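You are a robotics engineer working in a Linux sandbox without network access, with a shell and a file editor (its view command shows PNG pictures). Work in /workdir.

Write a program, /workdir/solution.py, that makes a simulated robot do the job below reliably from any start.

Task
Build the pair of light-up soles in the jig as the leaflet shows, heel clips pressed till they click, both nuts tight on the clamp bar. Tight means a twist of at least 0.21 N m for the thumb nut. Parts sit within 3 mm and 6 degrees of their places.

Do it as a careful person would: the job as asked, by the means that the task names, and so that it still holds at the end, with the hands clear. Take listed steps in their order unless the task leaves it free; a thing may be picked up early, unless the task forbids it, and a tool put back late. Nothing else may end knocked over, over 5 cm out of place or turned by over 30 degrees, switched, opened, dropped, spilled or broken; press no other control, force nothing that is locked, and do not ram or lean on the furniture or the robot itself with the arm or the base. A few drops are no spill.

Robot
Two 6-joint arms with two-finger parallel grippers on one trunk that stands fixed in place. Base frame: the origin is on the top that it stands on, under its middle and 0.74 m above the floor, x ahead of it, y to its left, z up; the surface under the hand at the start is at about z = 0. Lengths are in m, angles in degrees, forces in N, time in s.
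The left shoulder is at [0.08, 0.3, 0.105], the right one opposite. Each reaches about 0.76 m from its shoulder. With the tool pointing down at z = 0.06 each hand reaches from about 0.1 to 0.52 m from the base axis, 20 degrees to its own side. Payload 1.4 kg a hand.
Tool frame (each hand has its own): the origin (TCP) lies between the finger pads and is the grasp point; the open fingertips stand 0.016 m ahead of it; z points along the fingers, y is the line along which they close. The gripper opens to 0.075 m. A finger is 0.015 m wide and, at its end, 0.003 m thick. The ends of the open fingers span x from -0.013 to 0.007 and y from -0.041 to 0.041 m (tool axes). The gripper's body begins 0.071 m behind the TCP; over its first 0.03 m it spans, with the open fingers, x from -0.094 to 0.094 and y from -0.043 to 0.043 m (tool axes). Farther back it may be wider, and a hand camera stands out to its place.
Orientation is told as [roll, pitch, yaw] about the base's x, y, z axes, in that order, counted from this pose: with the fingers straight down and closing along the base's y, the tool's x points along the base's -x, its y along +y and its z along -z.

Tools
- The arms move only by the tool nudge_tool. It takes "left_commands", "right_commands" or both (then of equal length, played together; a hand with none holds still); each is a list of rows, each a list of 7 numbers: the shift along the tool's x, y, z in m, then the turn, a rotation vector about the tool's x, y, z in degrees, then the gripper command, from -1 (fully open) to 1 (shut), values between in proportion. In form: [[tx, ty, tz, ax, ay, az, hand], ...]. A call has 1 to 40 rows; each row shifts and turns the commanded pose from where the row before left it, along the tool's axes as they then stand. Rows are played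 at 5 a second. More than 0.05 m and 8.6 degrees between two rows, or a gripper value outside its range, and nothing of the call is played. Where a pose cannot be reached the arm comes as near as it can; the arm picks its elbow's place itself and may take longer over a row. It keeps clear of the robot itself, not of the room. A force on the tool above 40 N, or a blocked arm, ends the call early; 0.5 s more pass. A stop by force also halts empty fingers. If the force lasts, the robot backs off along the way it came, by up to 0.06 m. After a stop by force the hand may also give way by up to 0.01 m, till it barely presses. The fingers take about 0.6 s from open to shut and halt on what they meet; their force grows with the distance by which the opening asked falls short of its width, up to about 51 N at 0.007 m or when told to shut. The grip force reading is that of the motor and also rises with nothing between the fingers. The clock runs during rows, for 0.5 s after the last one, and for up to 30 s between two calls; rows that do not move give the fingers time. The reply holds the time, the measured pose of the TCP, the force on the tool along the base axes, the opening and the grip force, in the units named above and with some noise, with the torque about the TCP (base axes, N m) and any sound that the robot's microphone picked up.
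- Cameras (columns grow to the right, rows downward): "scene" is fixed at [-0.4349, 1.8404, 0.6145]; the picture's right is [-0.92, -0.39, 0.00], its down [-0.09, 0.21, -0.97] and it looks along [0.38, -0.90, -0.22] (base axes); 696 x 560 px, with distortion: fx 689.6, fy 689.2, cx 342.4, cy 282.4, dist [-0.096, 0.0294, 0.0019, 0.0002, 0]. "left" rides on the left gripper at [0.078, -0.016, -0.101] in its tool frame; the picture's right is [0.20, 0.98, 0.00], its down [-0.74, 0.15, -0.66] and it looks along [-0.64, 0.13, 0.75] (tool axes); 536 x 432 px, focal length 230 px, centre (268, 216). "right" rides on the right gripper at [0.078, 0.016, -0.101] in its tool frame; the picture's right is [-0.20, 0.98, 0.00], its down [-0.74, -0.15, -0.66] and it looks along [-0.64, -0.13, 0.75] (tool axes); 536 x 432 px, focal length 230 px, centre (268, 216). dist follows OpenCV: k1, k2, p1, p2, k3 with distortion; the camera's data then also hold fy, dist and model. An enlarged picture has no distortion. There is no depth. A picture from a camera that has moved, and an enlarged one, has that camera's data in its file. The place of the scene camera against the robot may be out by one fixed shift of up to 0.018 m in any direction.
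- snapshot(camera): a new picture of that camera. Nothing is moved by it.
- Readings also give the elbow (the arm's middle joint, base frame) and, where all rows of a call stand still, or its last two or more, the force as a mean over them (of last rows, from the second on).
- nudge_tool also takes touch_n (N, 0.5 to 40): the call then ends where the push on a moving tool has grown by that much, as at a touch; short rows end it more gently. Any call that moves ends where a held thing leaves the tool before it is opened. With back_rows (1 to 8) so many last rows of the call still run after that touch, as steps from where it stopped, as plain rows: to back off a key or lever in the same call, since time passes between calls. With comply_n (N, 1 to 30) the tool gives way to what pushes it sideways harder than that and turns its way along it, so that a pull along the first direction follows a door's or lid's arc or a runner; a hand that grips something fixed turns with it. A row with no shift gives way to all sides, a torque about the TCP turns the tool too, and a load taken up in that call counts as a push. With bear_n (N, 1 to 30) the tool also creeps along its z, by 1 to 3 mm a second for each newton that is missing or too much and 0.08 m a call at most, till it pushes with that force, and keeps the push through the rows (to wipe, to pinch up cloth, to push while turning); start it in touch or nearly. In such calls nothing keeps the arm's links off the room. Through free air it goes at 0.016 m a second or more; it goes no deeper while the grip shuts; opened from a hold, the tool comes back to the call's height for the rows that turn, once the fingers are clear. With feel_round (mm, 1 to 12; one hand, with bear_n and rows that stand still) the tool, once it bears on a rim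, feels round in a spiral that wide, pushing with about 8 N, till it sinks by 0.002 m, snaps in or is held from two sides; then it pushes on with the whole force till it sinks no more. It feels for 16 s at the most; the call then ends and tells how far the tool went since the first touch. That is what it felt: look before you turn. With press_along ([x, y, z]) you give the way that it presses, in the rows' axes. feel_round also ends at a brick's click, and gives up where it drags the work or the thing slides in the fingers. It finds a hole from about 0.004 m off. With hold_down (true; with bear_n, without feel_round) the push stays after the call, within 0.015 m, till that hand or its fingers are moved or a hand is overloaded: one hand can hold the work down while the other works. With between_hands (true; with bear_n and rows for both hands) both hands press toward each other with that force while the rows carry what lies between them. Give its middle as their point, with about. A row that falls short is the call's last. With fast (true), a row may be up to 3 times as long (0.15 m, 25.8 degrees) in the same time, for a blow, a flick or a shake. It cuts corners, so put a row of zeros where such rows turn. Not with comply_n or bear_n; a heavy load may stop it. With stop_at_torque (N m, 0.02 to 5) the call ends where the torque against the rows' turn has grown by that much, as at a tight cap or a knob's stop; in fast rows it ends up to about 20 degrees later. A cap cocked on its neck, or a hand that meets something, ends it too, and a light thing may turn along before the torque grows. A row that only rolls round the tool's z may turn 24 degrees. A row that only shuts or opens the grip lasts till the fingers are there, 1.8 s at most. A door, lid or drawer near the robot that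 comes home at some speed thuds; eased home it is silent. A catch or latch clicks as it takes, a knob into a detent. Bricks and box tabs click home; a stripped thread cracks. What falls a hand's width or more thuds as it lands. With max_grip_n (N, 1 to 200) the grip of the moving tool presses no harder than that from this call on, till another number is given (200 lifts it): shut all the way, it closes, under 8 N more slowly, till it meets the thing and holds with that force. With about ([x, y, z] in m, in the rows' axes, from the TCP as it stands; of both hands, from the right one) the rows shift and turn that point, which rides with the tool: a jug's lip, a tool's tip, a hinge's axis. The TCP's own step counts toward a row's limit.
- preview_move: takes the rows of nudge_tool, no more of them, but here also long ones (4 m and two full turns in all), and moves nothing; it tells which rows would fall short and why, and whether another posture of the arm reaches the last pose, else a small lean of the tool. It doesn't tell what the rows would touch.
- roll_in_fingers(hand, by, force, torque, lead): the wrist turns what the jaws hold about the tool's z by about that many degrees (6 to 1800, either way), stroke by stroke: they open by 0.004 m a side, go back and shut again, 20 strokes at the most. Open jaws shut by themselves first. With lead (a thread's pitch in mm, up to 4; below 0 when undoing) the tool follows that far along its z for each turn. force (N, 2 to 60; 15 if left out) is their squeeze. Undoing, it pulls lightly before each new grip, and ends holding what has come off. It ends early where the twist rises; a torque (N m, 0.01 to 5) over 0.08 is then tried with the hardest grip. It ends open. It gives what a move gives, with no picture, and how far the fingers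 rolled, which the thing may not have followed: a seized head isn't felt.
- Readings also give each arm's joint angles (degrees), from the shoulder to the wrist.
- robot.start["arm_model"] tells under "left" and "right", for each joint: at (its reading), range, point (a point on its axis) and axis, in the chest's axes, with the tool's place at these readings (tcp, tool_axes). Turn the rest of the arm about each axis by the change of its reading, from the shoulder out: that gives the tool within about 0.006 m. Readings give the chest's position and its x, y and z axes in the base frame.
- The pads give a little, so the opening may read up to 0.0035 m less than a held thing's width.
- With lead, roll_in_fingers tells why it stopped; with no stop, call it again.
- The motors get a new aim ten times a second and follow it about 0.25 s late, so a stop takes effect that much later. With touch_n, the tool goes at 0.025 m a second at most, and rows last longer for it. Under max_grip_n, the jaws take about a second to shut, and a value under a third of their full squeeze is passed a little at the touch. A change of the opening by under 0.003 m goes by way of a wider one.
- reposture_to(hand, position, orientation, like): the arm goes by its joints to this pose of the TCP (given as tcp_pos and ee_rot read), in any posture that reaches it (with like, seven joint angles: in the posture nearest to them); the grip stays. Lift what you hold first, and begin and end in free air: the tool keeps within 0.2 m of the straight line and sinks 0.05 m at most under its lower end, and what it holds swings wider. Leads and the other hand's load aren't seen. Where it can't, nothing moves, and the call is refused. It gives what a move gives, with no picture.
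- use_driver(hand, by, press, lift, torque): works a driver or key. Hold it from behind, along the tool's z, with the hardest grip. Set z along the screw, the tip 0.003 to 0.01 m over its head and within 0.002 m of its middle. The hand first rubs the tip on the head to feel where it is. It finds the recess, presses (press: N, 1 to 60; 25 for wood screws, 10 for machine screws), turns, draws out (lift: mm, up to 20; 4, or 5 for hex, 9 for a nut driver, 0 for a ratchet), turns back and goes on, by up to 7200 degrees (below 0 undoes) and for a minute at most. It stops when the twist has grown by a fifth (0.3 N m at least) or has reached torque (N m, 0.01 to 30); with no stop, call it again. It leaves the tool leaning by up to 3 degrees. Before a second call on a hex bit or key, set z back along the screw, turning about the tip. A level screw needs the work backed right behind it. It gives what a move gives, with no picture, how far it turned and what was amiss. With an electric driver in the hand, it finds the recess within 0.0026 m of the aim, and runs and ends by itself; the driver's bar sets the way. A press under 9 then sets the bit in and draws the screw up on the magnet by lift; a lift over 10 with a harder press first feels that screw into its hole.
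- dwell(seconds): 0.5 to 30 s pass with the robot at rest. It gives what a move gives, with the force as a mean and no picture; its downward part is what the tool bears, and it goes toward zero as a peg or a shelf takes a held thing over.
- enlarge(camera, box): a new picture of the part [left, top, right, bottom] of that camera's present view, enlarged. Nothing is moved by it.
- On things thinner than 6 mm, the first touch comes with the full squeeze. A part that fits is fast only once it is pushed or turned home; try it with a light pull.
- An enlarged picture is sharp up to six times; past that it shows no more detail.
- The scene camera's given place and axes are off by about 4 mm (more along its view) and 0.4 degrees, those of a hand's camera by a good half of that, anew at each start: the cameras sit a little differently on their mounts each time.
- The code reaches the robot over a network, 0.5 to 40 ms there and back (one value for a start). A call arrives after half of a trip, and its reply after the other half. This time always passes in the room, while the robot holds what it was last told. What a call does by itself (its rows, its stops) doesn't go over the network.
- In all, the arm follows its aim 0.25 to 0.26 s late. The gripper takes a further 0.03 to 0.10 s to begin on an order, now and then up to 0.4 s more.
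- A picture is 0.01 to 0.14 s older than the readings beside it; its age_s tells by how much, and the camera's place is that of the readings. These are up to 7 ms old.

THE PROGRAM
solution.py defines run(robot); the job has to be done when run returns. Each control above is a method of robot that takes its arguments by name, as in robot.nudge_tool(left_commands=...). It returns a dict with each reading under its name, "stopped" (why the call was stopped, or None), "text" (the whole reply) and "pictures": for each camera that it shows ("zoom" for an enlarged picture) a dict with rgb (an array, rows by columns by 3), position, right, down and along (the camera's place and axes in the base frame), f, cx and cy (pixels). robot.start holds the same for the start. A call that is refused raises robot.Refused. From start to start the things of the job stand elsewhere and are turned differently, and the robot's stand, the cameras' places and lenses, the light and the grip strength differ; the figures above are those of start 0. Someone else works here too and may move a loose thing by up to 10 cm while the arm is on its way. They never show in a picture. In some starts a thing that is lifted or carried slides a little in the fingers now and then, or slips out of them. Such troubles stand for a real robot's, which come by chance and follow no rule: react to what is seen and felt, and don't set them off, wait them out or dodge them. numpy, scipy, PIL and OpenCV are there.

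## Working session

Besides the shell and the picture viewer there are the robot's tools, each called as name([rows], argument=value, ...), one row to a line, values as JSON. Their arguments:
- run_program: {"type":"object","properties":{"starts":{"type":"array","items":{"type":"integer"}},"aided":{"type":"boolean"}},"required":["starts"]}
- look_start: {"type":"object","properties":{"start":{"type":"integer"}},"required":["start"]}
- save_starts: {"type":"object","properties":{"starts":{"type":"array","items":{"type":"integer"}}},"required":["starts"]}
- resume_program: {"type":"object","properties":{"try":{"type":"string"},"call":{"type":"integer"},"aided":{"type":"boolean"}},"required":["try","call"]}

Start 0 reads:
time_s: 0.0
left_tcp_pos: [0.3982, 0.2973, 0.123]
left_ee_rot: [-0.2, 1.0, 0.1]
left_ft_force: [0.3, -0.6, -0.1]
left_torque: [0.03, 0.02, -0.01]
left_finger_gap: 0.0747
left_grip_force: 0.0
left_joint angles: [0.3, 25.8, 0.0, 73.4, 81.7, 89.8, 0.4]
left_elbow: [0.196, 0.3003, 0.3425]
right_tcp_pos: [0.3993, -0.2969, 0.1271]
right_ee_rot: [0.1, 1.0, -0.1]
right_ft_force: [0.7, 0.3, -0.1]
right_torque: [0.01, 0.01, 0.0]
right_finger_gap: 0.0751
right_grip_force: 0.0
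right_joint angles: [0.4, 26.1, 0.0, 72.0, 82.8, 89.8, 0.5]
right_elbow: [0.1967, -0.298, 0.3414]
chest position: [-0.0001, 0.0001, 0.1051]
chest axes: [[1.0, 0.0, 0.0], [0.0, 1.0, 0.0], [0.0, 0.0, 1.0]]
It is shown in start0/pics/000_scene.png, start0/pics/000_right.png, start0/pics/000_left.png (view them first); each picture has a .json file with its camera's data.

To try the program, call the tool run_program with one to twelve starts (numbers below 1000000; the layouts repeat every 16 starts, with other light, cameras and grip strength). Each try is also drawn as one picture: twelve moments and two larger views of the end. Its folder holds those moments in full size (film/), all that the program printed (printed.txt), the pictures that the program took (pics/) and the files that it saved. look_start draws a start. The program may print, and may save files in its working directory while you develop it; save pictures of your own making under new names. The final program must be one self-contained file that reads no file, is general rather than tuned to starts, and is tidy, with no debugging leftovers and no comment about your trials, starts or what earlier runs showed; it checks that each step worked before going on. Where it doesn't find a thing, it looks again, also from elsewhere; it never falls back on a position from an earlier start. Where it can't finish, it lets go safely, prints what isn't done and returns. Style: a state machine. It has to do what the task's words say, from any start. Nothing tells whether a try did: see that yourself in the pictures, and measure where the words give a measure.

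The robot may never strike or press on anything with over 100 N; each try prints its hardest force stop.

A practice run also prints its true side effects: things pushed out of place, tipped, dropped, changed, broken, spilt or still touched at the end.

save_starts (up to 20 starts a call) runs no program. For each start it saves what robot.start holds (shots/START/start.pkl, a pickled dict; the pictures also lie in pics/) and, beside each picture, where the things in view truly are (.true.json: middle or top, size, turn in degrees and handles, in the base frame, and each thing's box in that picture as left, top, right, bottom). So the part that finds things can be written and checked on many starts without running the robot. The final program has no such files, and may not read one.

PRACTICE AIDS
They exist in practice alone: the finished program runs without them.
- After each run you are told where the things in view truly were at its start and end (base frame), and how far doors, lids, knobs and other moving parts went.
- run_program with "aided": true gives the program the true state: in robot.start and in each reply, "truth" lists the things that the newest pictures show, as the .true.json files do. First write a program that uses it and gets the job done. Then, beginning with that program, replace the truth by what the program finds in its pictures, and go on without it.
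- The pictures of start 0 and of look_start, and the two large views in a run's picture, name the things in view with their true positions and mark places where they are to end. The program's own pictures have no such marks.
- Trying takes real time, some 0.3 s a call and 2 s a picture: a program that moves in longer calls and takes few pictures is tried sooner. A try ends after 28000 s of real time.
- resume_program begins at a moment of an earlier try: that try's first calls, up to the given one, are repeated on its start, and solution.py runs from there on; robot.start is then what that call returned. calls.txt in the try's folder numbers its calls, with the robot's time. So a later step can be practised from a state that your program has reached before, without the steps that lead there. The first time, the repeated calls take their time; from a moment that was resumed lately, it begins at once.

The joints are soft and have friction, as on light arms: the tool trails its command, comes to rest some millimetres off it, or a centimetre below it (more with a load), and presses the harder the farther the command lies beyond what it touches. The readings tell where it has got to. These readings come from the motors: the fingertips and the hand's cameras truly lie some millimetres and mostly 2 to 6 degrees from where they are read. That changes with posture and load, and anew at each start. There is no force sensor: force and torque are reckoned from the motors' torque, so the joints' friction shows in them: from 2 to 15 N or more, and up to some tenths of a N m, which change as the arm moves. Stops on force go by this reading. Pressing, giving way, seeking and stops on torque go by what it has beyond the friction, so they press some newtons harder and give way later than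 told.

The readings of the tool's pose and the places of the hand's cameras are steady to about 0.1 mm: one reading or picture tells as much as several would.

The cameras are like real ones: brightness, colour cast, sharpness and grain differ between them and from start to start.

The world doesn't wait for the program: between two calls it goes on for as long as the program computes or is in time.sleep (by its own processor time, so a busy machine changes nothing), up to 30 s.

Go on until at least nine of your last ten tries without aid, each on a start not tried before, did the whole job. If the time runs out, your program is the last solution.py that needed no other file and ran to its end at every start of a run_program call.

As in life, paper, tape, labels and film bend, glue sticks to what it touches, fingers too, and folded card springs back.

```bash
cd /workdir; ls -laR . | head -50; nproc; free -g; python3 -c "import sys; print(sys.version)"; pip list 2>/dev/null
```

```text
.:
total 16
drwxr-xr-x  4 agent agent 4096 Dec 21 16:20 .
drwxr-xr-x 22 root  root  4096 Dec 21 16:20 ..
drwxr-xr-x  2 agent agent 4096 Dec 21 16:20 pics
drwxr-xr-x  3 agent agent 4096 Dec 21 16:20 start0

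./pics:
total 8
drwxr-xr-x 2 agent agent 4096 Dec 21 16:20 .
drwxr-xr-x 4 agent agent 4096 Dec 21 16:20 ..

./start0:
total 12
drwxr-xr-x 3 agent agent 4096 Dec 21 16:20 .
drwxr-xr-x 4 agent agent 4096 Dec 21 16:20 ..
drwxr-xr-x 2 agent agent 4096 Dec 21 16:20 pics

./start0/pics:
total 1036
drwxr-xr-x 2 agent agent   4096 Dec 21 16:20 .
drwxr-xr-x 3 agent agent   4096 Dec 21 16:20 ..
-rw-r--r-- 1 agent agent    198 Jan  1  1970 000_left.json
-rw-r--r-- 1 agent agent 275091 Jan  1  1970 000_left.png
-rw-r--r-- 1 agent agent    199 Jan  1  1970 000_right.json
-rw-r--r-- 1 agent agent 314192 Jan  1  1970 000_right.png
-rw-r--r-- 1 agent agent    275 Jan  1  1970 000_scene.json
-rw-r--r-- 1 agent agent 445893 Jan  1  1970 000_scene.png
2
               total        used        free      shared  buff/cache   available
Mem:               3           0           3           0           0           3
Swap:              0           0           0
3.13.15 (main, Aug  5 2026, 12:25:43) [GCC 15.3.0]
```

View /workdir/start0/pics/000_scene.png

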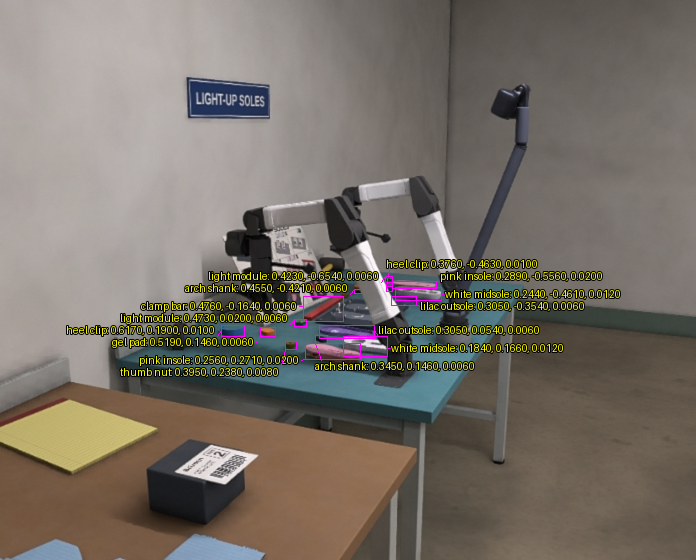

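View /workdir/start0/pics/000_right.png

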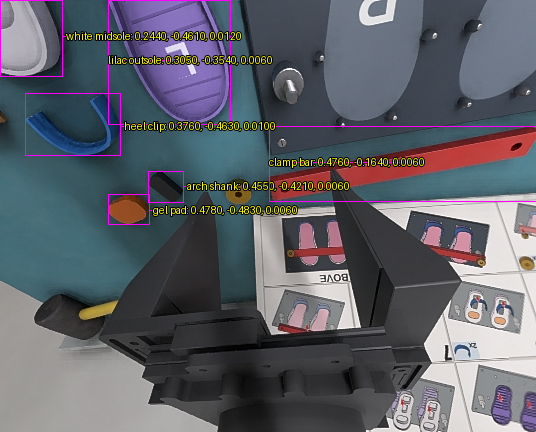

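View /workdir/start0/pics/000_left.png

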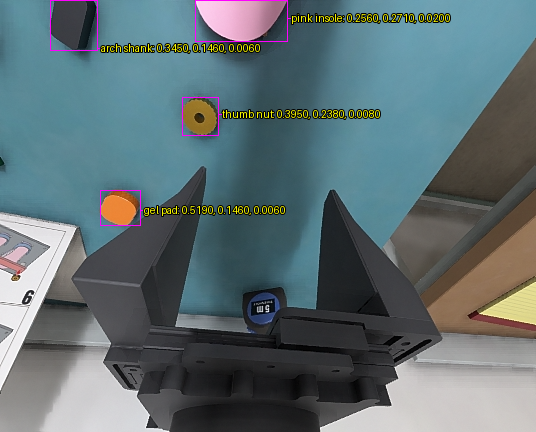

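save_starts(starts=[0,1,2,3,4,5,6,7,8,9,10,11,12,13,14,15])

```text
shots/0: start.pkl, pics/000_scene.true.json, pics/000_right.true.json, pics/000_left.true.json
shots/1: start.pkl, pics/000_scene.true.json, pics/000_right.true.json, pics/000_left.true.json
shots/2: start.pkl, pics/000_scene.true.json, pics/000_right.true.json, pics/000_left.true.json
shots/3: start.pkl, pics/000_scene.true.json, pics/000_right.true.json, pics/000_left.true.json
shots/4: start.pkl, pics/000_scene.true.json, pics/000_right.true.json, pics/000_left.true.json
shots/5: start.pkl, pics/000_scene.true.json, pics/000_right.true.json, pics/000_left.true.json
shots/6: start.pkl, pics/000_scene.true.json, pics/000_right.true.json, pics/000_left.true.json
shots/7: start.pkl, pics/000_scene.true.json, pics/000_right.true.json, pics/000_left.true.json
shots/8: start.pkl, pics/000_scene.true.json, pics/000_right.true.json, pics/000_left.true.json
shots/9: start.pkl, pics/000_scene.true.json, pics/000_right.true.json, pics/000_left.true.json
shots/10: start.pkl, pics/000_scene.true.json, pics/000_right.true.json, pics/000_left.true.json
shots/11: start.pkl, pics/000_scene.true.json, pics/000_right.true.json, pics/000_left.true.json
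shots/12: start.pkl, pics/000_scene.true.json, pics/000_right.true.json, pics/000_left.true.json
shots/13: start.pkl, pics/000_scene.true.json, pics/000_right.true.json, pics/000_left.true.json
shots/14: start.pkl, pics/000_scene.true.json, pics/000_right.true.json, pics/000_left.true.json
shots/15: start.pkl, pics/000_scene.true.json, pics/000_right.true.json, pics/000_left.true.json
```

```bash
cd /workdir; cat start0/pics/*.json; python3 -c "
import numpy, scipy, cv2, PIL
print(numpy.__version__, scipy.__version__, cv2.__version__, PIL.__version__)
try:
    import matplotlib; print(matplotlib.__version__)
except Exception as e: print(e)
"; python3 -m pip list 2>/dev/null; which gcc g++
```

```text
{"position": [0.3212, 0.2808, 0.2247], "right": [-0.2044, 0.9789, 0.0012], "down": [0.7497, 0.1557, 0.6433], "along": [0.6296, 0.1325, -0.7656], "f": 230.0, "cx": 268.0, "cy": 216.0, "age_s": 0.029}{"position": [0.3218, -0.2812, 0.2285], "right": [0.2041, 0.979, -0.0008], "down": [0.7495, -0.1558, 0.6435], "along": [0.6298, -0.132, -0.7654], "f": 230.0, "cx": 268.0, "cy": 216.0, "age_s": 0.043}{"position": [-0.4349, 1.8404, 0.6145], "right": [-0.9196, -0.3929, 0.0], "down": [-0.0876, 0.2051, -0.9748], "along": [0.383, -0.8964, -0.223], "f": 689.6, "cx": 342.4, "cy": 282.4, "fy": 689.2, "dist": [-0.096, 0.0294, 0.0019, 0.0002, 0], "model": "radial", "age_s": 0.053}2.3.5 1.16.1 4.12.0 12.3.0
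No module named 'matplotlib'which: no gcc in (/usr/local/sbin:/usr/local/bin:/usr/sbin:/usr/bin:/sbin:/bin)
which: no g++ in (/usr/local/sbin:/usr/local/bin:/usr/sbin:/usr/bin:/sbin:/bin)
```

```bash
cd /workdir; ls shots/0 shots/0/pics; cat shots/0/pics/000_scene.true.json; echo; cat shots/0/pics/000_right.true.json; echo; python3 -c "
import pickle
s=pickle.load(open('shots/0/start.pkl','rb'))
for k,v in s.items():
    if k=='pictures':
        for c,p in v.items(): print(c,{a:(b if a!='rgb' else b.shape) for a,b in p.items()})
    else: print(k,repr(v))
"
```

```text
shots/0:
pics
start.pkl

shots/0/pics:
000_left.json
000_left.png
000_left.true.json
000_right.json
000_right.png
000_right.true.json
000_scene.json
000_scene.png
000_scene.true.json
{"time_s": 0.0, "things": [{"name": "lilac outsole", "centre": [0.305, -0.354, 0.006], "size": [0.073, 0.168, 0.011], "yaw": -86.0, "tilt": 0, "foot_top_z": [0.0, 0.011], "box": [391, 296, 416, 305]}, {"name": "white midsole", "centre": [0.184, 0.166, 0.012], "size": [0.073, 0.168, 0.023], "yaw": -92.0, "tilt": 0, "foot_top_z": [0.0, 0.023], "box": [343, 336, 387, 356]}, {"name": "light module", "centre": [0.473, 0.02, 0.006], "size": [0.028, 0.032, 0.012], "yaw": -175.0, "tilt": 0, "foot_top_z": [0.0, 0.012], "box": [294, 319, 306, 326]}, {"name": "arch shank", "centre": [0.345, 0.146, 0.006], "size": [0.018, 0.036, 0.012], "yaw": -118.0, "tilt": 0, "foot_top_z": [0.0, 0.012], "box": [315, 335, 327, 343]}, {"name": "gel pad", "centre": [0.519, 0.146, 0.006], "size": [0.044, 0.034, 0.012], "yaw": 153.0, "tilt": 0, "foot_top_z": [0.0, 0.012], "box": [260, 327, 275, 336]}, {"name": "pink insole", "centre": [0.256, 0.271, 0.02], "size": [0.064, 0.16, 0.004], "yaw": -98.0, "tilt": 0, "foot_top_z": [0.018, 0.023], "box": [305, 343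, 360, 359]}, {"name": "lilac outsole", "centre": [0.305, 0.054, 0.006], "size": [0.073, 0.168, 0.011], "yaw": -93.0, "tilt": 0, "foot_top_z": [0.0, 0.011], "box": [319, 325, 374, 338]}, {"name": "white midsole", "centre": [0.244, -0.461, 0.012], "size": [0.073, 0.168, 0.023], "yaw": -93.0, "tilt": 0, "foot_top_z": [0.0, 0.023], "box": [395, 287, 441, 300]}, {"name": "light module", "centre": [0.423, -0.654, 0.006], "size": [0.028, 0.032, 0.012], "yaw": 19.0, "tilt": 0, "foot_top_z": [0.0, 0.012], "box": [385, 276, 392, 282]}, {"name": "arch shank", "centre": [0.455, -0.421, 0.006], "size": [0.018, 0.036, 0.012], "yaw": -66.0, "tilt": 0, "foot_top_z": [0.0, 0.012], "box": [354, 289, 361, 293]}, {"name": "gel pad", "centre": [0.478, -0.483, 0.006], "size": [0.044, 0.034, 0.012], "yaw": 105.0, "tilt": 0, "foot_top_z": [0.0, 0.012]}, {"name": "pink insole", "centre": [0.289, -0.556, 0.02], "size": [0.064, 0.16, 0.004], "yaw": -90.0, "tilt": 0, "foot_top_z": [0.018, 0.023], "box": [392, 281, 436, 288]}, {"name": "clamp bar", "centre": [0.476, -0.164, 0.006], "size": [0.276, 0.028, 0.012], "yaw": -88.0, "tilt": 0, "foot_top_z": [0.0, 0.012], "box": [303, 296, 343, 321]}, {"name": "heel clip", "centre": [0.617, 0.19, 0.01], "size": [0.066, 0.041, 0.019], "yaw": -173.0, "tilt": 0, "foot_top_z": [0.0, 0.019], "box": [221, 325, 244, 336]}, {"name": "thumb nut", "centre": [0.395, 0.238, 0.008], "size": [0.029, 0.029, 0.016], "yaw": -64.0, "tilt": 0, "foot_top_z": [0.0, 0.016], "box": [285, 341, 296, 349]}, {"name": "heel clip", "centre": [0.376, -0.463, 0.01], "size": [0.066, 0.041, 0.019], "yaw": 93.0, "tilt": 0, "foot_top_z": [0.0, 0.019], "box": [386, 286, 392, 291]}]}
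{"time_s": 0.0, "things": [{"name": "lilac outsole", "centre": [0.305, -0.354, 0.006], "size": [0.073, 0.168, 0.011], "yaw": -86.0, "tilt": 0, "foot_top_z": [0.0, 0.011], "box": [108, 0, 230, 124]}, {"name": "white midsole", "centre": [0.184, 0.166, 0.012], "size": [0.073, 0.168, 0.023], "yaw": -92.0, "tilt": 0, "foot_top_z": [0.0, 0.023]}, {"name": "light module", "centre": [0.473, 0.02, 0.006], "size": [0.028, 0.032, 0.012], "yaw": -175.0, "tilt": 0, "foot_top_z": [0.0, 0.012]}, {"name": "arch shank", "centre": [0.345, 0.146, 0.006], "size": [0.018, 0.036, 0.012], "yaw": -118.0, "tilt": 0, "foot_top_z": [0.0, 0.012]}, {"name": "gel pad", "centre": [0.519, 0.146, 0.006], "size": [0.044, 0.034, 0.012], "yaw": 153.0, "tilt": 0, "foot_top_z": [0.0, 0.012]}, {"name": "pink insole", "centre": [0.256, 0.271, 0.02], "size": [0.064, 0.16, 0.004], "yaw": -98.0, "tilt": 0, "foot_top_z": [0.018, 0.023]}, {"name": "lilac outsole", "centre": [0.305, 0.054, 0.006], "size": [0.073, 0.168, 0.011], "yaw": -93.0, "tilt": 0, "foot_top_z": [0.0, 0.011]}, {"name": "white midsole", "centre": [0.244, -0.461, 0.012], "size": [0.073, 0.168, 0.023], "yaw": -93.0, "tilt": 0, "foot_top_z": [0.0, 0.023], "box": [0, 0, 62, 76]}, {"name": "light module", "centre": [0.423, -0.654, 0.006], "size": [0.028, 0.032, 0.012], "yaw": 19.0, "tilt": 0, "foot_top_z": [0.0, 0.012]}, {"name": "arch shank", "centre": [0.455, -0.421, 0.006], "size": [0.018, 0.036, 0.012], "yaw": -66.0, "tilt": 0, "foot_top_z": [0.0, 0.012], "box": [148, 171, 183, 202]}, {"name": "gel pad", "centre": [0.478, -0.483, 0.006], "size": [0.044, 0.034, 0.012], "yaw": 105.0, "tilt": 0, "foot_top_z": [0.0, 0.012], "box": [108, 194, 149, 224]}, {"name": "pink insole", "centre": [0.289, -0.556, 0.02], "size": [0.064, 0.16, 0.004], "yaw": -90.0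, "tilt": 0, "foot_top_z": [0.018, 0.023]}, {"name": "clamp bar", "centre": [0.476, -0.164, 0.006], "size": [0.276, 0.028, 0.012], "yaw": -88.0, "tilt": 0, "foot_top_z": [0.0, 0.012], "box": [269, 126, 536, 201]}, {"name": "heel clip", "centre": [0.617, 0.19, 0.01], "size": [0.066, 0.041, 0.019], "yaw": -173.0, "tilt": 0, "foot_top_z": [0.0, 0.019]}, {"name": "thumb nut", "centre": [0.395, 0.238, 0.008], "size": [0.029, 0.029, 0.016], "yaw": -64.0, "tilt": 0, "foot_top_z": [0.0, 0.016]}, {"name": "heel clip", "centre": [0.376, -0.463, 0.01], "size": [0.066, 0.041, 0.019], "yaw": 93.0, "tilt": 0, "foot_top_z": [0.0, 0.019], "box": [25, 93, 120, 155]}]}
stopped None
text 'time_s: 0.0\nleft_tcp_pos: [0.3982, 0.2973, 0.123]\nleft_ee_rot: [-0.2, 1.0, 0.1]\nleft_ft_force: [0.3, -0.6, -0.1]\nleft_torque: [0.03, 0.02, -0.01]\nleft_finger_gap: 0.0747\nleft_grip_force: 0.0\nleft_joint angles: [0.3, 25.8, 0.0, 73.4, 81.7, 89.8, 0.4]\nleft_elbow: [0.196, 0.3003, 0.3425]\nright_tcp_pos: [0.3993, -0.2969, 0.1271]\nright_ee_rot: [0.1, 1.0, -0.1]\nright_ft_force: [0.7, 0.3, -0.1]\nright_torque: [0.01, 0.01, 0.0]\nright_finger_gap: 0.0751\nright_grip_force: 0.0\nright_joint angles: [0.4, 26.1, 0.0, 72.0, 82.8, 89.8, 0.5]\nright_elbow: [0.1967, -0.298, 0.3414]\nchest position: [-0.0001, 0.0001, 0.1051]\nchest axes: [[1.0, 0.0, 0.0], [0.0, 1.0, 0.0], [0.0, 0.0, 1.0]]'
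time_s 0.0
left_tcp_pos [0.3982, 0.2973, 0.123]
left_ee_rot [-0.2, 1.0, 0.1]
left_ft_force [0.3, -0.6, -0.1]
left_torque [0.03, 0.02, -0.01]
left_finger_gap 0.0747
left_grip_force 0.0
left_joint angles [0.3, 25.8, 0.0, 73.4, 81.7, 89.8, 0.4]
left_elbow [0.196, 0.3003, 0.3425]
right_tcp_pos [0.3993, -0.2969, 0.1271]
right_ee_rot [0.1, 1.0, -0.1]
right_ft_force [0.7, 0.3, -0.1]
right_torque [0.01, 0.01, 0.0]
right_finger_gap 0.0751
right_grip_force 0.0
right_joint angles [0.4, 26.1, 0.0, 72.0, 82.8, 89.8, 0.5]
right_elbow [0.1967, -0.298, 0.3414]
chest position [-0.0001, 0.0001, 0.1051]
chest axes [[1.0, 0.0, 0.0], [0.0, 1.0, 0.0], [0.0, 0.0, 1.0]]
scene {'position': array([-0.4349,  1.8404,  0.6145]), 'right': array([-0.9196, -0.3929,  0.    ]), 'down': array([-0.0876,  0.2051, -0.9748]), 'along': array([ 0.383 , -0.8964, -0.223 ]), 'f': 689.6, 'cx': 342.4, 'cy': 282.4, 'fy': 689.2, 'dist': array([-0.096 ,  0.0294,  0.0019,  0.0002,  0.    ]), 'model': 'radial', 'age_s': 0.053, 'rgb': (560, 696, 3)}
right {'position': array([ 0.3218, -0.2812,  0.2285]), 'right': array([ 2.041e-01,  9.790e-01, -8.000e-04]), 'down': array([ 0.7495, -0.1558,  0.6435]), 'along': array([ 0.6298, -0.132 , -0.7654]), 'f': 230.0, 'cx': 268.0, 'cy': 216.0, 'age_s': 0.043, 'rgb': (432, 536, 3)}
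left {'position': array([0.3212, 0.2808, 0.2247]), 'right': array([-0.2044,  0.9789,  0.0012]), 'down': array([0.7497, 0.1557, 0.6433]), 'along': array([ 0.6296,  0.1325, -0.7656]), 'f': 230.0, 'cx': 268.0, 'cy': 216.0, 'age_s': 0.029, 'rgb': (432, 536, 3)}
arm_model {'left': {'at': [0.32, 25.81, 0.0, 73.44, 81.74, 89.83, 0.39], 'range': [[-148.0, 173.0], [-88.0, 118.0], [0.0, 0.0], [2.0, 175.0], [-88.0, 88.0], [2.0, 178.0], [-118.0, 118.0]], 'point': [[0.06, 0.3, -0.0409], [0.08, 0.2999, 0.0], [0.08, 0.2999, 0.0], [0.1949, 0.2992, 0.2377], [0.4464, 0.2978, 0.2575], [0.4846, 0.2976, 0.1829], [0.4445, 0.2977, 0.1483]], 'axis': [[0.0, 0.0, -1.0], [0.0056, 1.0, 0.0], [0.0, 0.0, 0.0], [0.0056, 1.0, 0.0], [0.0056, 1.0, 0.0], [0.9998, -0.0056, -0.0173], [0.0173, 0.0028, 0.9998]], 'slides': [False, False, False, False, False, False, False], 'tcp': [0.3982, 0.2973, 0.018], 'tool_axes': [[-0.9999, -0.0012, 0.0173], [-0.0013, 1.0, -0.0028], [-0.0173, -0.0028, -0.9998]]}, 'right': {'at': [0.38, 26.12, 0.0, 72.03, 82.8, 89.84, 0.47], 'range': [[-148.0, 173.0], [-88.0, 118.0], [0.0, 0.0], [2.0, 175.0], [-88.0, 88.0], [2.0, 178.0], [-118.0, 118.0]], 'point': [[0.06, -0.3, -0.0409], [0.08, -0.2998, 0.0], [0.08, -0.2998, 0.0], [0.1962, -0.2991, 0.2371], [0.4472, -0.2974, 0.2617], [0.4855, -0.2972, 0.1871], [0.4454, -0.2974, 0.1525]], 'axis': [[0.0, 0.0, 1.0], [-0.0066, 1.0, 0.0], [0.0, 0.0, 0.0], [-0.0066, 1.0, 0.0], [-0.0066, 1.0, 0.0], [-0.9998, -0.0066, 0.0166], [-0.0166, 0.0026, -0.9999]], 'slides': [False, False, False, False, False, False, False], 'tcp': [0.3993, -0.2969, 0.0222], 'tool_axes': [[-0.9999, 0.0016, 0.0166], [0.0017, 1.0, 0.0026], [-0.0166, 0.0026, -0.9999]]}}
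```

```bash
cd /workdir; mkdir -p dev tmp; cat > dev/ls_truth.py <<'E'
import json,sys
for s in range(16):
    t=json.load(open(f'shots/{s}/pics/000_scene.true.json'))['things']
    sc=json.load(open(f'shots/{s}/pics/000_scene.json'))
    print('start',s,sc['position'], sc['f'])
    for x in t:
        print('   %-14s'%x['name'],x['centre'],x['size'],x['yaw'],x['tilt'],{k:v for k,v in x.items() if k not in('name','centre','size','yaw','tilt','foot_top_z','box')})
E
python3 dev/ls_truth.py | head -90
python3 - <<'E'
from PIL import Image
W=Image.new('RGB',(696*3,560*2))
for i,s in enumerate([1,2,3,4,5,6]):
    W.paste(Image.open(f'/workdir/shots/{s}/pics/000_scene.png'),((i%3)*696,(i//3)*560))
W.save('/workdir/tmp/a.png')
E
```

```text
start 0 [-0.4349, 1.8404, 0.6145] 689.6
   lilac outsole  [0.305, -0.354, 0.006] [0.073, 0.168, 0.011] -86.0 0 {}
   white midsole  [0.184, 0.166, 0.012] [0.073, 0.168, 0.023] -92.0 0 {}
   light module   [0.473, 0.02, 0.006] [0.028, 0.032, 0.012] -175.0 0 {}
   arch shank     [0.345, 0.146, 0.006] [0.018, 0.036, 0.012] -118.0 0 {}
   gel pad        [0.519, 0.146, 0.006] [0.044, 0.034, 0.012] 153.0 0 {}
   pink insole    [0.256, 0.271, 0.02] [0.064, 0.16, 0.004] -98.0 0 {}
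   lilac outsole  [0.305, 0.054, 0.006] [0.073, 0.168, 0.011] -93.0 0 {}
   white midsole  [0.244, -0.461, 0.012] [0.073, 0.168, 0.023] -93.0 0 {}
   light module   [0.423, -0.654, 0.006] [0.028, 0.032, 0.012] 19.0 0 {}
   arch shank     [0.455, -0.421, 0.006] [0.018, 0.036, 0.012] -66.0 0 {}
   gel pad        [0.478, -0.483, 0.006] [0.044, 0.034, 0.012] 105.0 0 {}
   pink insole    [0.289, -0.556, 0.02] [0.064, 0.16, 0.004] -90.0 0 {}
   clamp bar      [0.476, -0.164, 0.006] [0.276, 0.028, 0.012] -88.0 0 {}
   heel clip      [0.617, 0.19, 0.01] [0.066, 0.041, 0.019] -173.0 0 {}
   thumb nut      [0.395, 0.238, 0.008] [0.029, 0.029, 0.016] -64.0 0 {}
   heel clip      [0.376, -0.463, 0.01] [0.066, 0.041, 0.019] 93.0 0 {}
start 1 [-0.636, -0.7246, 0.5758] 689.6
   lilac outsole  [0.255, 0.046, 0.006] [0.073, 0.168, 0.011] -86.0 0 {}
   white midsole  [0.266, 0.561, 0.012] [0.073, 0.168, 0.023] -86.0 0 {}
   light module   [0.504, 0.498, 0.006] [0.028, 0.032, 0.012] 60.0 0 {}
   arch shank     [0.405, 0.551, 0.006] [0.018, 0.036, 0.012] -102.0 0 {}
   gel pad        [0.494, 0.755, 0.006] [0.044, 0.034, 0.012] 21.0 0 {}
   pink insole    [0.333, 0.658, 0.02] [0.064, 0.16, 0.004] -87.0 0 {}
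   lilac outsole  [0.255, 0.454, 0.006] [0.073, 0.168, 0.011] -93.0 0 {}
   white midsole  [0.211, -0.061, 0.012] [0.073, 0.168, 0.023] -99.0 0 {}
   light module   [0.381, 0.077, 0.006] [0.028, 0.032, 0.012] -158.0 0 {}
   arch shank     [0.401, 0.005, 0.006] [0.018, 0.036, 0.012] -85.0 0 {}
   gel pad        [0.42, 0.135, 0.006] [0.044, 0.034, 0.012] -165.0 0 {}
   pink insole    [0.191, -0.189, 0.02] [0.064, 0.16, 0.004] -70.0 0 {}
   clamp bar      [0.479, 0.09, 0.006] [0.276, 0.028, 0.012] 92.0 0 {}
   heel clip      [0.547, 0.659, 0.01] [0.066, 0.041, 0.019] -70.0 0 {}
   thumb nut      [0.426, 0.412, 0.008] [0.029, 0.029, 0.016] -33.0 0 {}
   heel clip      [0.346, -0.25, 0.01] [0.066, 0.041, 0.019] 1.0 0 {}
start 2 [-0.0627, 1.1578, 0.4437] 660.3
   lilac outsole  [0.255, 0.046, 0.006] [0.073, 0.168, 0.011] -86.0 0 {}
   white midsole  [0.236, 0.552, 0.012] [0.073, 0.168, 0.023] -88.0 0 {}
   light module   [0.488, 0.491, 0.006] [0.028, 0.032, 0.012] 179.0 0 {}
   arch shank     [0.47, 0.405, 0.006] [0.018, 0.036, 0.012] -60.0 0 {}
   gel pad        [0.344, 0.657, 0.006] [0.044, 0.034, 0.012] 131.0 0 {}
   pink insole    [0.181, 0.69, 0.02] [0.064, 0.16, 0.004] -88.0 0 {}
   lilac outsole  [0.264, 0.461, 0.006] [0.073, 0.168, 0.011] -89.0 0 {}
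   white midsole  [0.246, -0.055, 0.012] [0.073, 0.168, 0.023] -87.0 0 {}
   light module   [0.453, 0.0, 0.006] [0.028, 0.032, 0.012] -117.0 0 {}
   arch shank     [0.375, -0.039, 0.006] [0.018, 0.036, 0.012] -103.0 0 {}
   gel pad        [0.493, -0.069, 0.006] [0.044, 0.034, 0.012] 123.0 0 {}
   pink insole    [0.197, -0.16, 0.02] [0.064, 0.16, 0.004] -81.0 0 {}
   clamp bar      [0.448, 0.226, 0.006] [0.276, 0.028, 0.012] -87.0 0 {}
   heel clip      [0.339, 0.762, 0.01] [0.066, 0.041, 0.019] 12.0 0 {}
   thumb nut      [0.55, 0.526, 0.008] [0.029, 0.029, 0.016] -130.0 0 {}
   heel clip      [0.381, -0.209, 0.01] [0.066, 0.041, 0.019] 79.0 0 {}
start 3 [-0.3863, 0.9076, 0.6582] 689.6
   lilac outsole  [0.255, -0.354, 0.006] [0.073, 0.168, 0.011] -86.0 0 {}
   white midsole  [0.191, 0.156, 0.012] [0.073, 0.168, 0.023] -97.0 0 {}
   light module   [0.458, 0.151, 0.006] [0.028, 0.032, 0.012] -146.0 0 {}
   arch shank     [0.337, 0.134, 0.006] [0.018, 0.036, 0.012] -74.0 0 {}
   gel pad        [0.569, 0.188, 0.006] [0.044, 0.034, 0.012] 30.0 0 {}
   pink insole    [0.225, 0.3, 0.02] [0.064, 0.16, 0.004] -122.0 0 {}
   lilac outsole  [0.231, 0.055, 0.006] [0.073, 0.168, 0.011] -93.0 0 {}
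   white midsole  [0.222, -0.456, 0.012] [0.073, 0.168, 0.023] -86.0 0 {}
   light module   [0.454, -0.388, 0.006] [0.028, 0.032, 0.012] 79.0 0 {}
   arch shank     [0.355, -0.428, 0.006] [0.018, 0.036, 0.012] -76.0 0 {}
   gel pad        [0.45, -0.622, 0.006] [0.044, 0.034, 0.012] 121.0 0 {}
   pink insole    [0.206, -0.579, 0.02] [0.064, 0.16, 0.004] -75.0 0 {}
   clamp bar      [0.45, -0.196, 0.006] [0.276, 0.028, 0.012] -103.0 0 {}
   heel clip      [0.377, 0.223, 0.01] [0.066, 0.041, 0.019] 6.0 0 {}
   thumb nut      [0.422, 0.345, 0.008] [0.029, 0.029, 0.016] 110.0 0 {}
   heel clip      [0.353, -0.613, 0.01] [0.066, 0.041, 0.019] -101.0 0 {}
start 4 [-0.2146, -1.4109, 0.5731] 689.6
   lilac outsole  [0.255, -0.354, 0.006] [0.073, 0.168, 0.011] -86.0 0 {}
   white midsole  [0.245, 0.157, 0.012] [0.073, 0.168, 0.023] -93.0 0 {}
   light module   [0.449, 0.162, 0.006] [0.028, 0.032, 0.012] -165.0 0 {}
   arch shank     [0.429, 0.112, 0.006] [0.018, 0.036, 0.012] -89.0 0 {}
   gel pad        [0.441, 0.044, 0.006] [0.044, 0.034, 0.012] 60.0 0 {}
   pink insole    [0.213, 0.27, 0.02] [0.064, 0.16, 0.004] -84.0 0 {}
   lilac outsole  [0.255, 0.054, 0.006] [0.073, 0.168, 0.011] -93.0 0 {}
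   white midsole  [0.262, -0.458, 0.012] [0.073, 0.168, 0.023] -84.0 0 {}
   light module   [0.491, -0.431, 0.006] [0.028, 0.032, 0.012] -22.0 0 {}
   arch shank     [0.428, -0.344, 0.006] [0.018, 0.036, 0.012] -88.0 0 {}
   gel pad        [0.412, -0.659, 0.006] [0.044, 0.034, 0.012] 107.0 0 {}
   pink insole    [0.278, -0.56, 0.02] [0.064, 0.16, 0.004] -86.0 0 {}
   clamp bar      [0.45, -0.161, 0.006] [0.276, 0.028, 0.012] -87.0 0 {}
   heel clip      [0.506, 0.319, 0.01] [0.066, 0.041, 0.019] 121.0 0 {}
   thumb nut      [0.521, 0.238, 0.008] [0.029, 0.029, 0.016] -100.0 0 {}
   heel clip      [0.476, -0.558, 0.01] [0.066, 0.041, 0.019] -63.0 0 {}
start 5 [-0.3846, -0.4101, 0.5412] 512.9
   lilac outsole  [0.255, 0.046, 0.006] [0.073, 0.168, 0.011] -86.0 0 {}
   white midsole  [0.244, 0.561, 0.012] [0.073, 0.168, 0.023] -92.0 0 {}
   light module   [0.58, 0.493, 0.006] [0.028, 0.032, 0.012] 19.0 0 {}
   arch shank     [0.345, 0.478, 0.006] [0.018, 0.036, 0.012] -81.0 0 {}Traceback (most recent call last):
  File "/workdir/dev/ls_truth.py", line 7, in <module>
    print('   %-14s'%x['name'],x['centre'],x['size'],x['yaw'],x['tilt'],{k:v for k,v in x.items() if k not in('name','centre','size','yaw','tilt','foot_top_z','box')})
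    ~~~~~^^^^^^^^^^^^^^^^^^^^^^^^^^^^^^^^^^^^^^^^^^^^^^^^^^^^^^^^^^^^^^^^^^^^^^^^^^^^^^^^^^^^^^^^^^^^^^^^^^^^^^^^^^^^^^^^^^^^^^^^^^^^^^^^^^^^^^^^^^^^^^^^^^^^^^^^^^^^^^
BrokenPipeError: [Errno 32] Broken pipe
```

View /workdir/tmp/a.png

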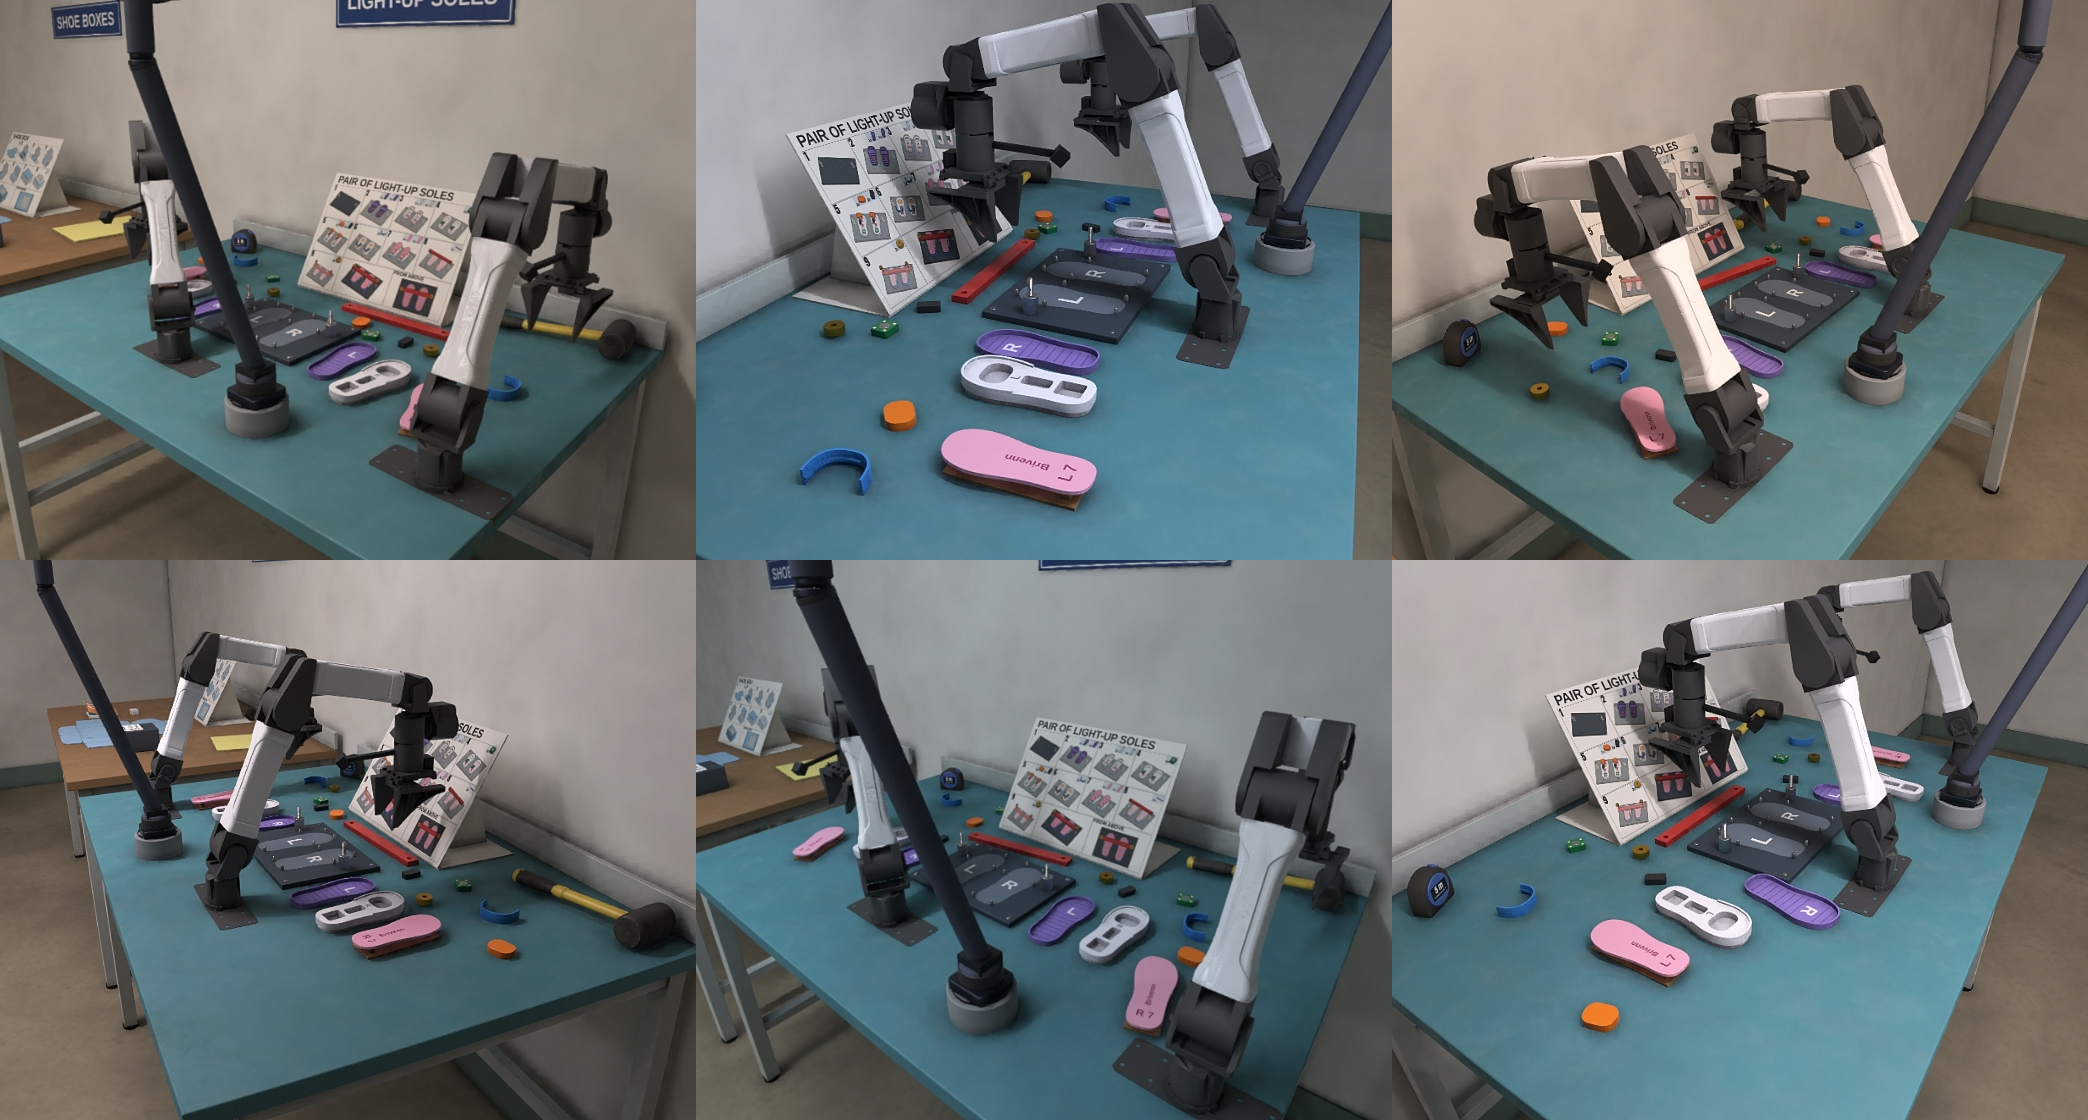

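```bash
cd /workdir; cat > solution.py <<'E'
import numpy as np
from PIL import Image
def run(robot):
    print([m for m in dir(robot) if not m.startswith('_')])
    print(robot.start.keys())
    print(robot.start.get('truth'))
    r=robot.enlarge(camera='scene', box=[290,160,490,330])
    print(r['text'], r.keys(), {k:(v if k!='rgb' else v.shape) for k,v in r['pictures']['zoom'].items()})
    for b in ([320,180,410,250],[390,190,480,260],[305,215,395,285],[380,235,470,320],[295,250,385,320]):
        robot.enlarge(camera='scene', box=b)
    robot.enlarge(camera='scene', box=[190,280,390,400])
E
```

```text
(no output)
```

run_program(starts=[1], aided=true)

```text
start 1: the program ran to its end; ended at 0 s after 7 calls; force stops 0; side effects: none; picture: runs/002_start1/film.png
truly, at the start (base frame, m): lilac outsole middle [0.255, 0.046, 0.006], turned -86.0 degrees; white midsole middle [0.266, 0.561, 0.012], turned -86.0 degrees; light module middle [0.504, 0.498, 0.006], turned 60.0 degrees; arch shank middle [0.405, 0.551, 0.006], turned -102.0 degrees; gel pad middle [0.494, 0.755, 0.006], turned 21.0 degrees; pink insole middle [0.333, 0.658, 0.02], turned -87.0 degrees; lilac outsole middle [0.255, 0.454, 0.006], turned -93.0 degrees; white midsole middle [0.211, -0.061, 0.012], turned -99.0 degrees; light module middle [0.381, 0.077, 0.006], turned -158.0 degrees; arch shank middle [0.401, 0.005, 0.006], turned -85.0 degrees; gel pad middle [0.42, 0.135, 0.006], turned -165.0 degrees; pink insole middle [0.191, -0.189, 0.02], turned -70.0 degrees; clamp bar middle [0.479, 0.09, 0.006], turned 92.0 degrees; heel clip middle [0.547, 0.659, 0.01], turned -70.0 degrees; thumb nut middle [0.426, 0.412, 0.008], turned -33.0 degrees; heel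 clip middle [0.346, -0.25, 0.01], turned 1.0 degrees
truly, at the end (base frame, m): lilac outsole middle [0.255, 0.046, 0.006], turned -86.0 degrees; white midsole middle [0.266, 0.561, 0.012], turned -86.0 degrees; light module middle [0.504, 0.498, 0.006], turned 60.0 degrees; arch shank middle [0.405, 0.551, 0.006], turned -102.0 degrees; gel pad middle [0.494, 0.755, 0.006], turned 21.0 degrees; pink insole middle [0.333, 0.658, 0.02], turned -87.0 degrees; lilac outsole middle [0.255, 0.454, 0.006], turned -93.0 degrees; white midsole middle [0.211, -0.061, 0.012], turned -99.0 degrees; light module middle [0.381, 0.077, 0.006], turned -158.0 degrees; arch shank middle [0.401, 0.005, 0.006], turned -85.0 degrees; gel pad middle [0.42, 0.135, 0.006], turned -165.0 degrees; pink insole middle [0.191, -0.189, 0.02], turned -70.0 degrees; clamp bar middle [0.479, 0.09, 0.006], turned 92.0 degrees; heel clip middle [0.547, 0.659, 0.01], turned -70.0 degrees; thumb nut middle [0.426, 0.412, 0.008], turned -33.0 degrees; heel clip middle [0.346, -0.25, 0.01], turned 1.0 degrees
', 'centre': [0.266, 0.561, 0.012], 'size': [0.073, 0.168, 0.023], 'yaw': -86.0, 'tilt': 0, 'foot_top_z': [0.0, 0.023]}, {'name': 'light module', 'centre': [0.504, 0.498, 0.006], 'size': [0.028, 0.032, 0.012], 'yaw': 60.0, 'tilt': 0, 'foot_top_z': [0.0, 0.012]}, {'name': 'arch shank', 'centre': [0.405, 0.551, 0.006], 'size': [0.018, 0.036, 0.012], 'yaw': -102.0, 'tilt': 0, 'foot_top_z': [0.0, 0.012]}, {'name': 'gel pad', 'centre': [0.494, 0.755, 0.006], 'size': [0.044, 0.034, 0.012], 'yaw': 21.0, 'tilt': 0, 'foot_top_z': [0.0, 0.012]}, {'name': 'pink insole', 'centre': [0.333, 0.658, 0.02], 'size': [0.064, 0.16, 0.004], 'yaw': -87.0, 'tilt': 0, 'foot_top_z': [0.018, 0.023]}, {'name': 'lilac outsole',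 'centre': [0.255, 0.454, 0.006], 'size': [0.073, 0.168, 0.011], 'yaw': -93.0, 'tilt': 0, 'foot_top_z': [0.0, 0.011]}, {'name': 'white midsole', 'centre': [0.211, -0.061, 0.012], 'size': [0.073, 0.168, 0.023], 'yaw': -99.0, 'tilt': 0, 'foot_top_z': [0.0, 0.023]}, {'name': 'light module', 'centre': [0.381, 0.077, 0.006], 'size': [0.028, 0.032, 0.012], 'yaw': -158.0, 'tilt': 0, 'foot_top_z': [0.0, 0.012]}, {'name': 'arch shank', 'centre': [0.401, 0.005, 0.006], 'size': [0.018, 0.036, 0.012], 'yaw': -85.0, 'tilt': 0, 'foot_top_z': [0.0, 0.012]}, {'name': 'gel pad', 'centre': [0.42, 0.135, 0.006], 'size': [0.044, 0.034, 0.012], 'yaw': -165.0, 'tilt': 0, 'foot_top_z': [0.0, 0.012]}, {'name': 'pink insole', 'centre': [0.191, -0.189, 0.02], 'size': [0.064, 0.16, 0.004], 'yaw': -70.0, 'tilt': 0, 'foot_top_z': [0.018, 0.023]}, {'name': 'clamp bar', 'centre': [0.479, 0.09, 0.006], 'size': [0.276, 0.028, 0.012], 'yaw': 92.0, 'tilt': 0, 'foot_top_z': [0.0, 0.012]}, {'name': 'heel clip', 'centre': [0.547, 0.659, 0.01], 'size': [0.066, 0.041, 0.019], 'yaw': -70.0, 'tilt': 0, 'foot_top_z': [0.0, 0.019]}, {'name': 'thumb nut', 'centre': [0.426, 0.412, 0.008], 'size': [0.029, 0.029, 0.016], 'yaw': -33.0, 'tilt': 0, 'foot_top_z': [0.0, 0.016]}, {'name': 'heel clip', 'centre': [0.346, -0.25, 0.01], 'size': [0.066, 0.041, 0.019], 'yaw': 1.0, 'tilt': 0, 'foot_top_z': [0.0, 0.019]}]
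3.28 times; it has an f, cx and cy of its own dict_keys(['stopped', 'text', '3.28 times; it has an f, cx and cy of its own', 'truth', 'pictures']) {'position': array([-0.636 , -0.7246,  0.5758]), 'right': array([ 0.6542, -0.7564,  0.    ]), 'down': array([-0.2444, -0.2114, -0.9463]), 'along': array([ 0.7158,  0.619 , -0.3232]), 'f': 2261.8, 'cx': 190.3, 'cy': 405.1, 'age_s': 0.045, 'rgb': (562, 696, 3)}
```

```bash
cd /workdir; ls -R runs/002_start1 | head -50; head -c 600 runs/002_start1/printed.txt; cat runs/002_start1/calls.txt
```

```text
runs/002_start1:
calls.txt
film
film.png
pics
printed.txt
solution.py

runs/002_start1/film:
00_0s.png
01_0s.png
02_0s.png
03_0s.png
04_0s.png
05_0s.png
06_0s.png
07_0s.png
08_0s.png
09_0s.png
10_0s.png
11_0s.png

runs/002_start1/pics:
000_left.json
000_left.png
000_right.json
000_right.png
000_scene.json
000_scene.png
001_zoom.json
001_zoom.png
002_zoom.json
002_zoom.png
003_zoom.json
003_zoom.png
004_zoom.json
004_zoom.png
005_zoom.json
005_zoom.png
006_zoom.json
006_zoom.png
007_zoom.json
007_zoom.png
['Refused', 'start']
dict_keys(['stopped', 'text', 'time_s', 'left_tcp_pos', 'left_ee_rot', 'left_ft_force', 'left_torque', 'left_finger_gap', 'left_grip_force', 'left_joint angles', 'left_elbow', 'right_tcp_pos', 'right_ee_rot', 'right_ft_force', 'right_torque', 'right_finger_gap', 'right_grip_force', 'right_joint angles', 'right_elbow', 'chest position', 'chest axes', 'truth', 'pictures', 'arm_model'])
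[{'name': 'lilac outsole', 'centre': [0.255, 0.046, 0.006], 'size': [0.073, 0.168, 0.011], 'yaw': -86.0, 'tilt': 0, 'foot_top_z': [0.0, 0.011]}, {'name': 'white midsole', 'centre': [0.266, 0.51 0.0 s enlarge
2 0.1 s enlarge
3 0.1 s enlarge
4 0.1 s enlarge
5 0.1 s enlarge
6 0.2 s enlarge
7 0.2 s enlarge
```

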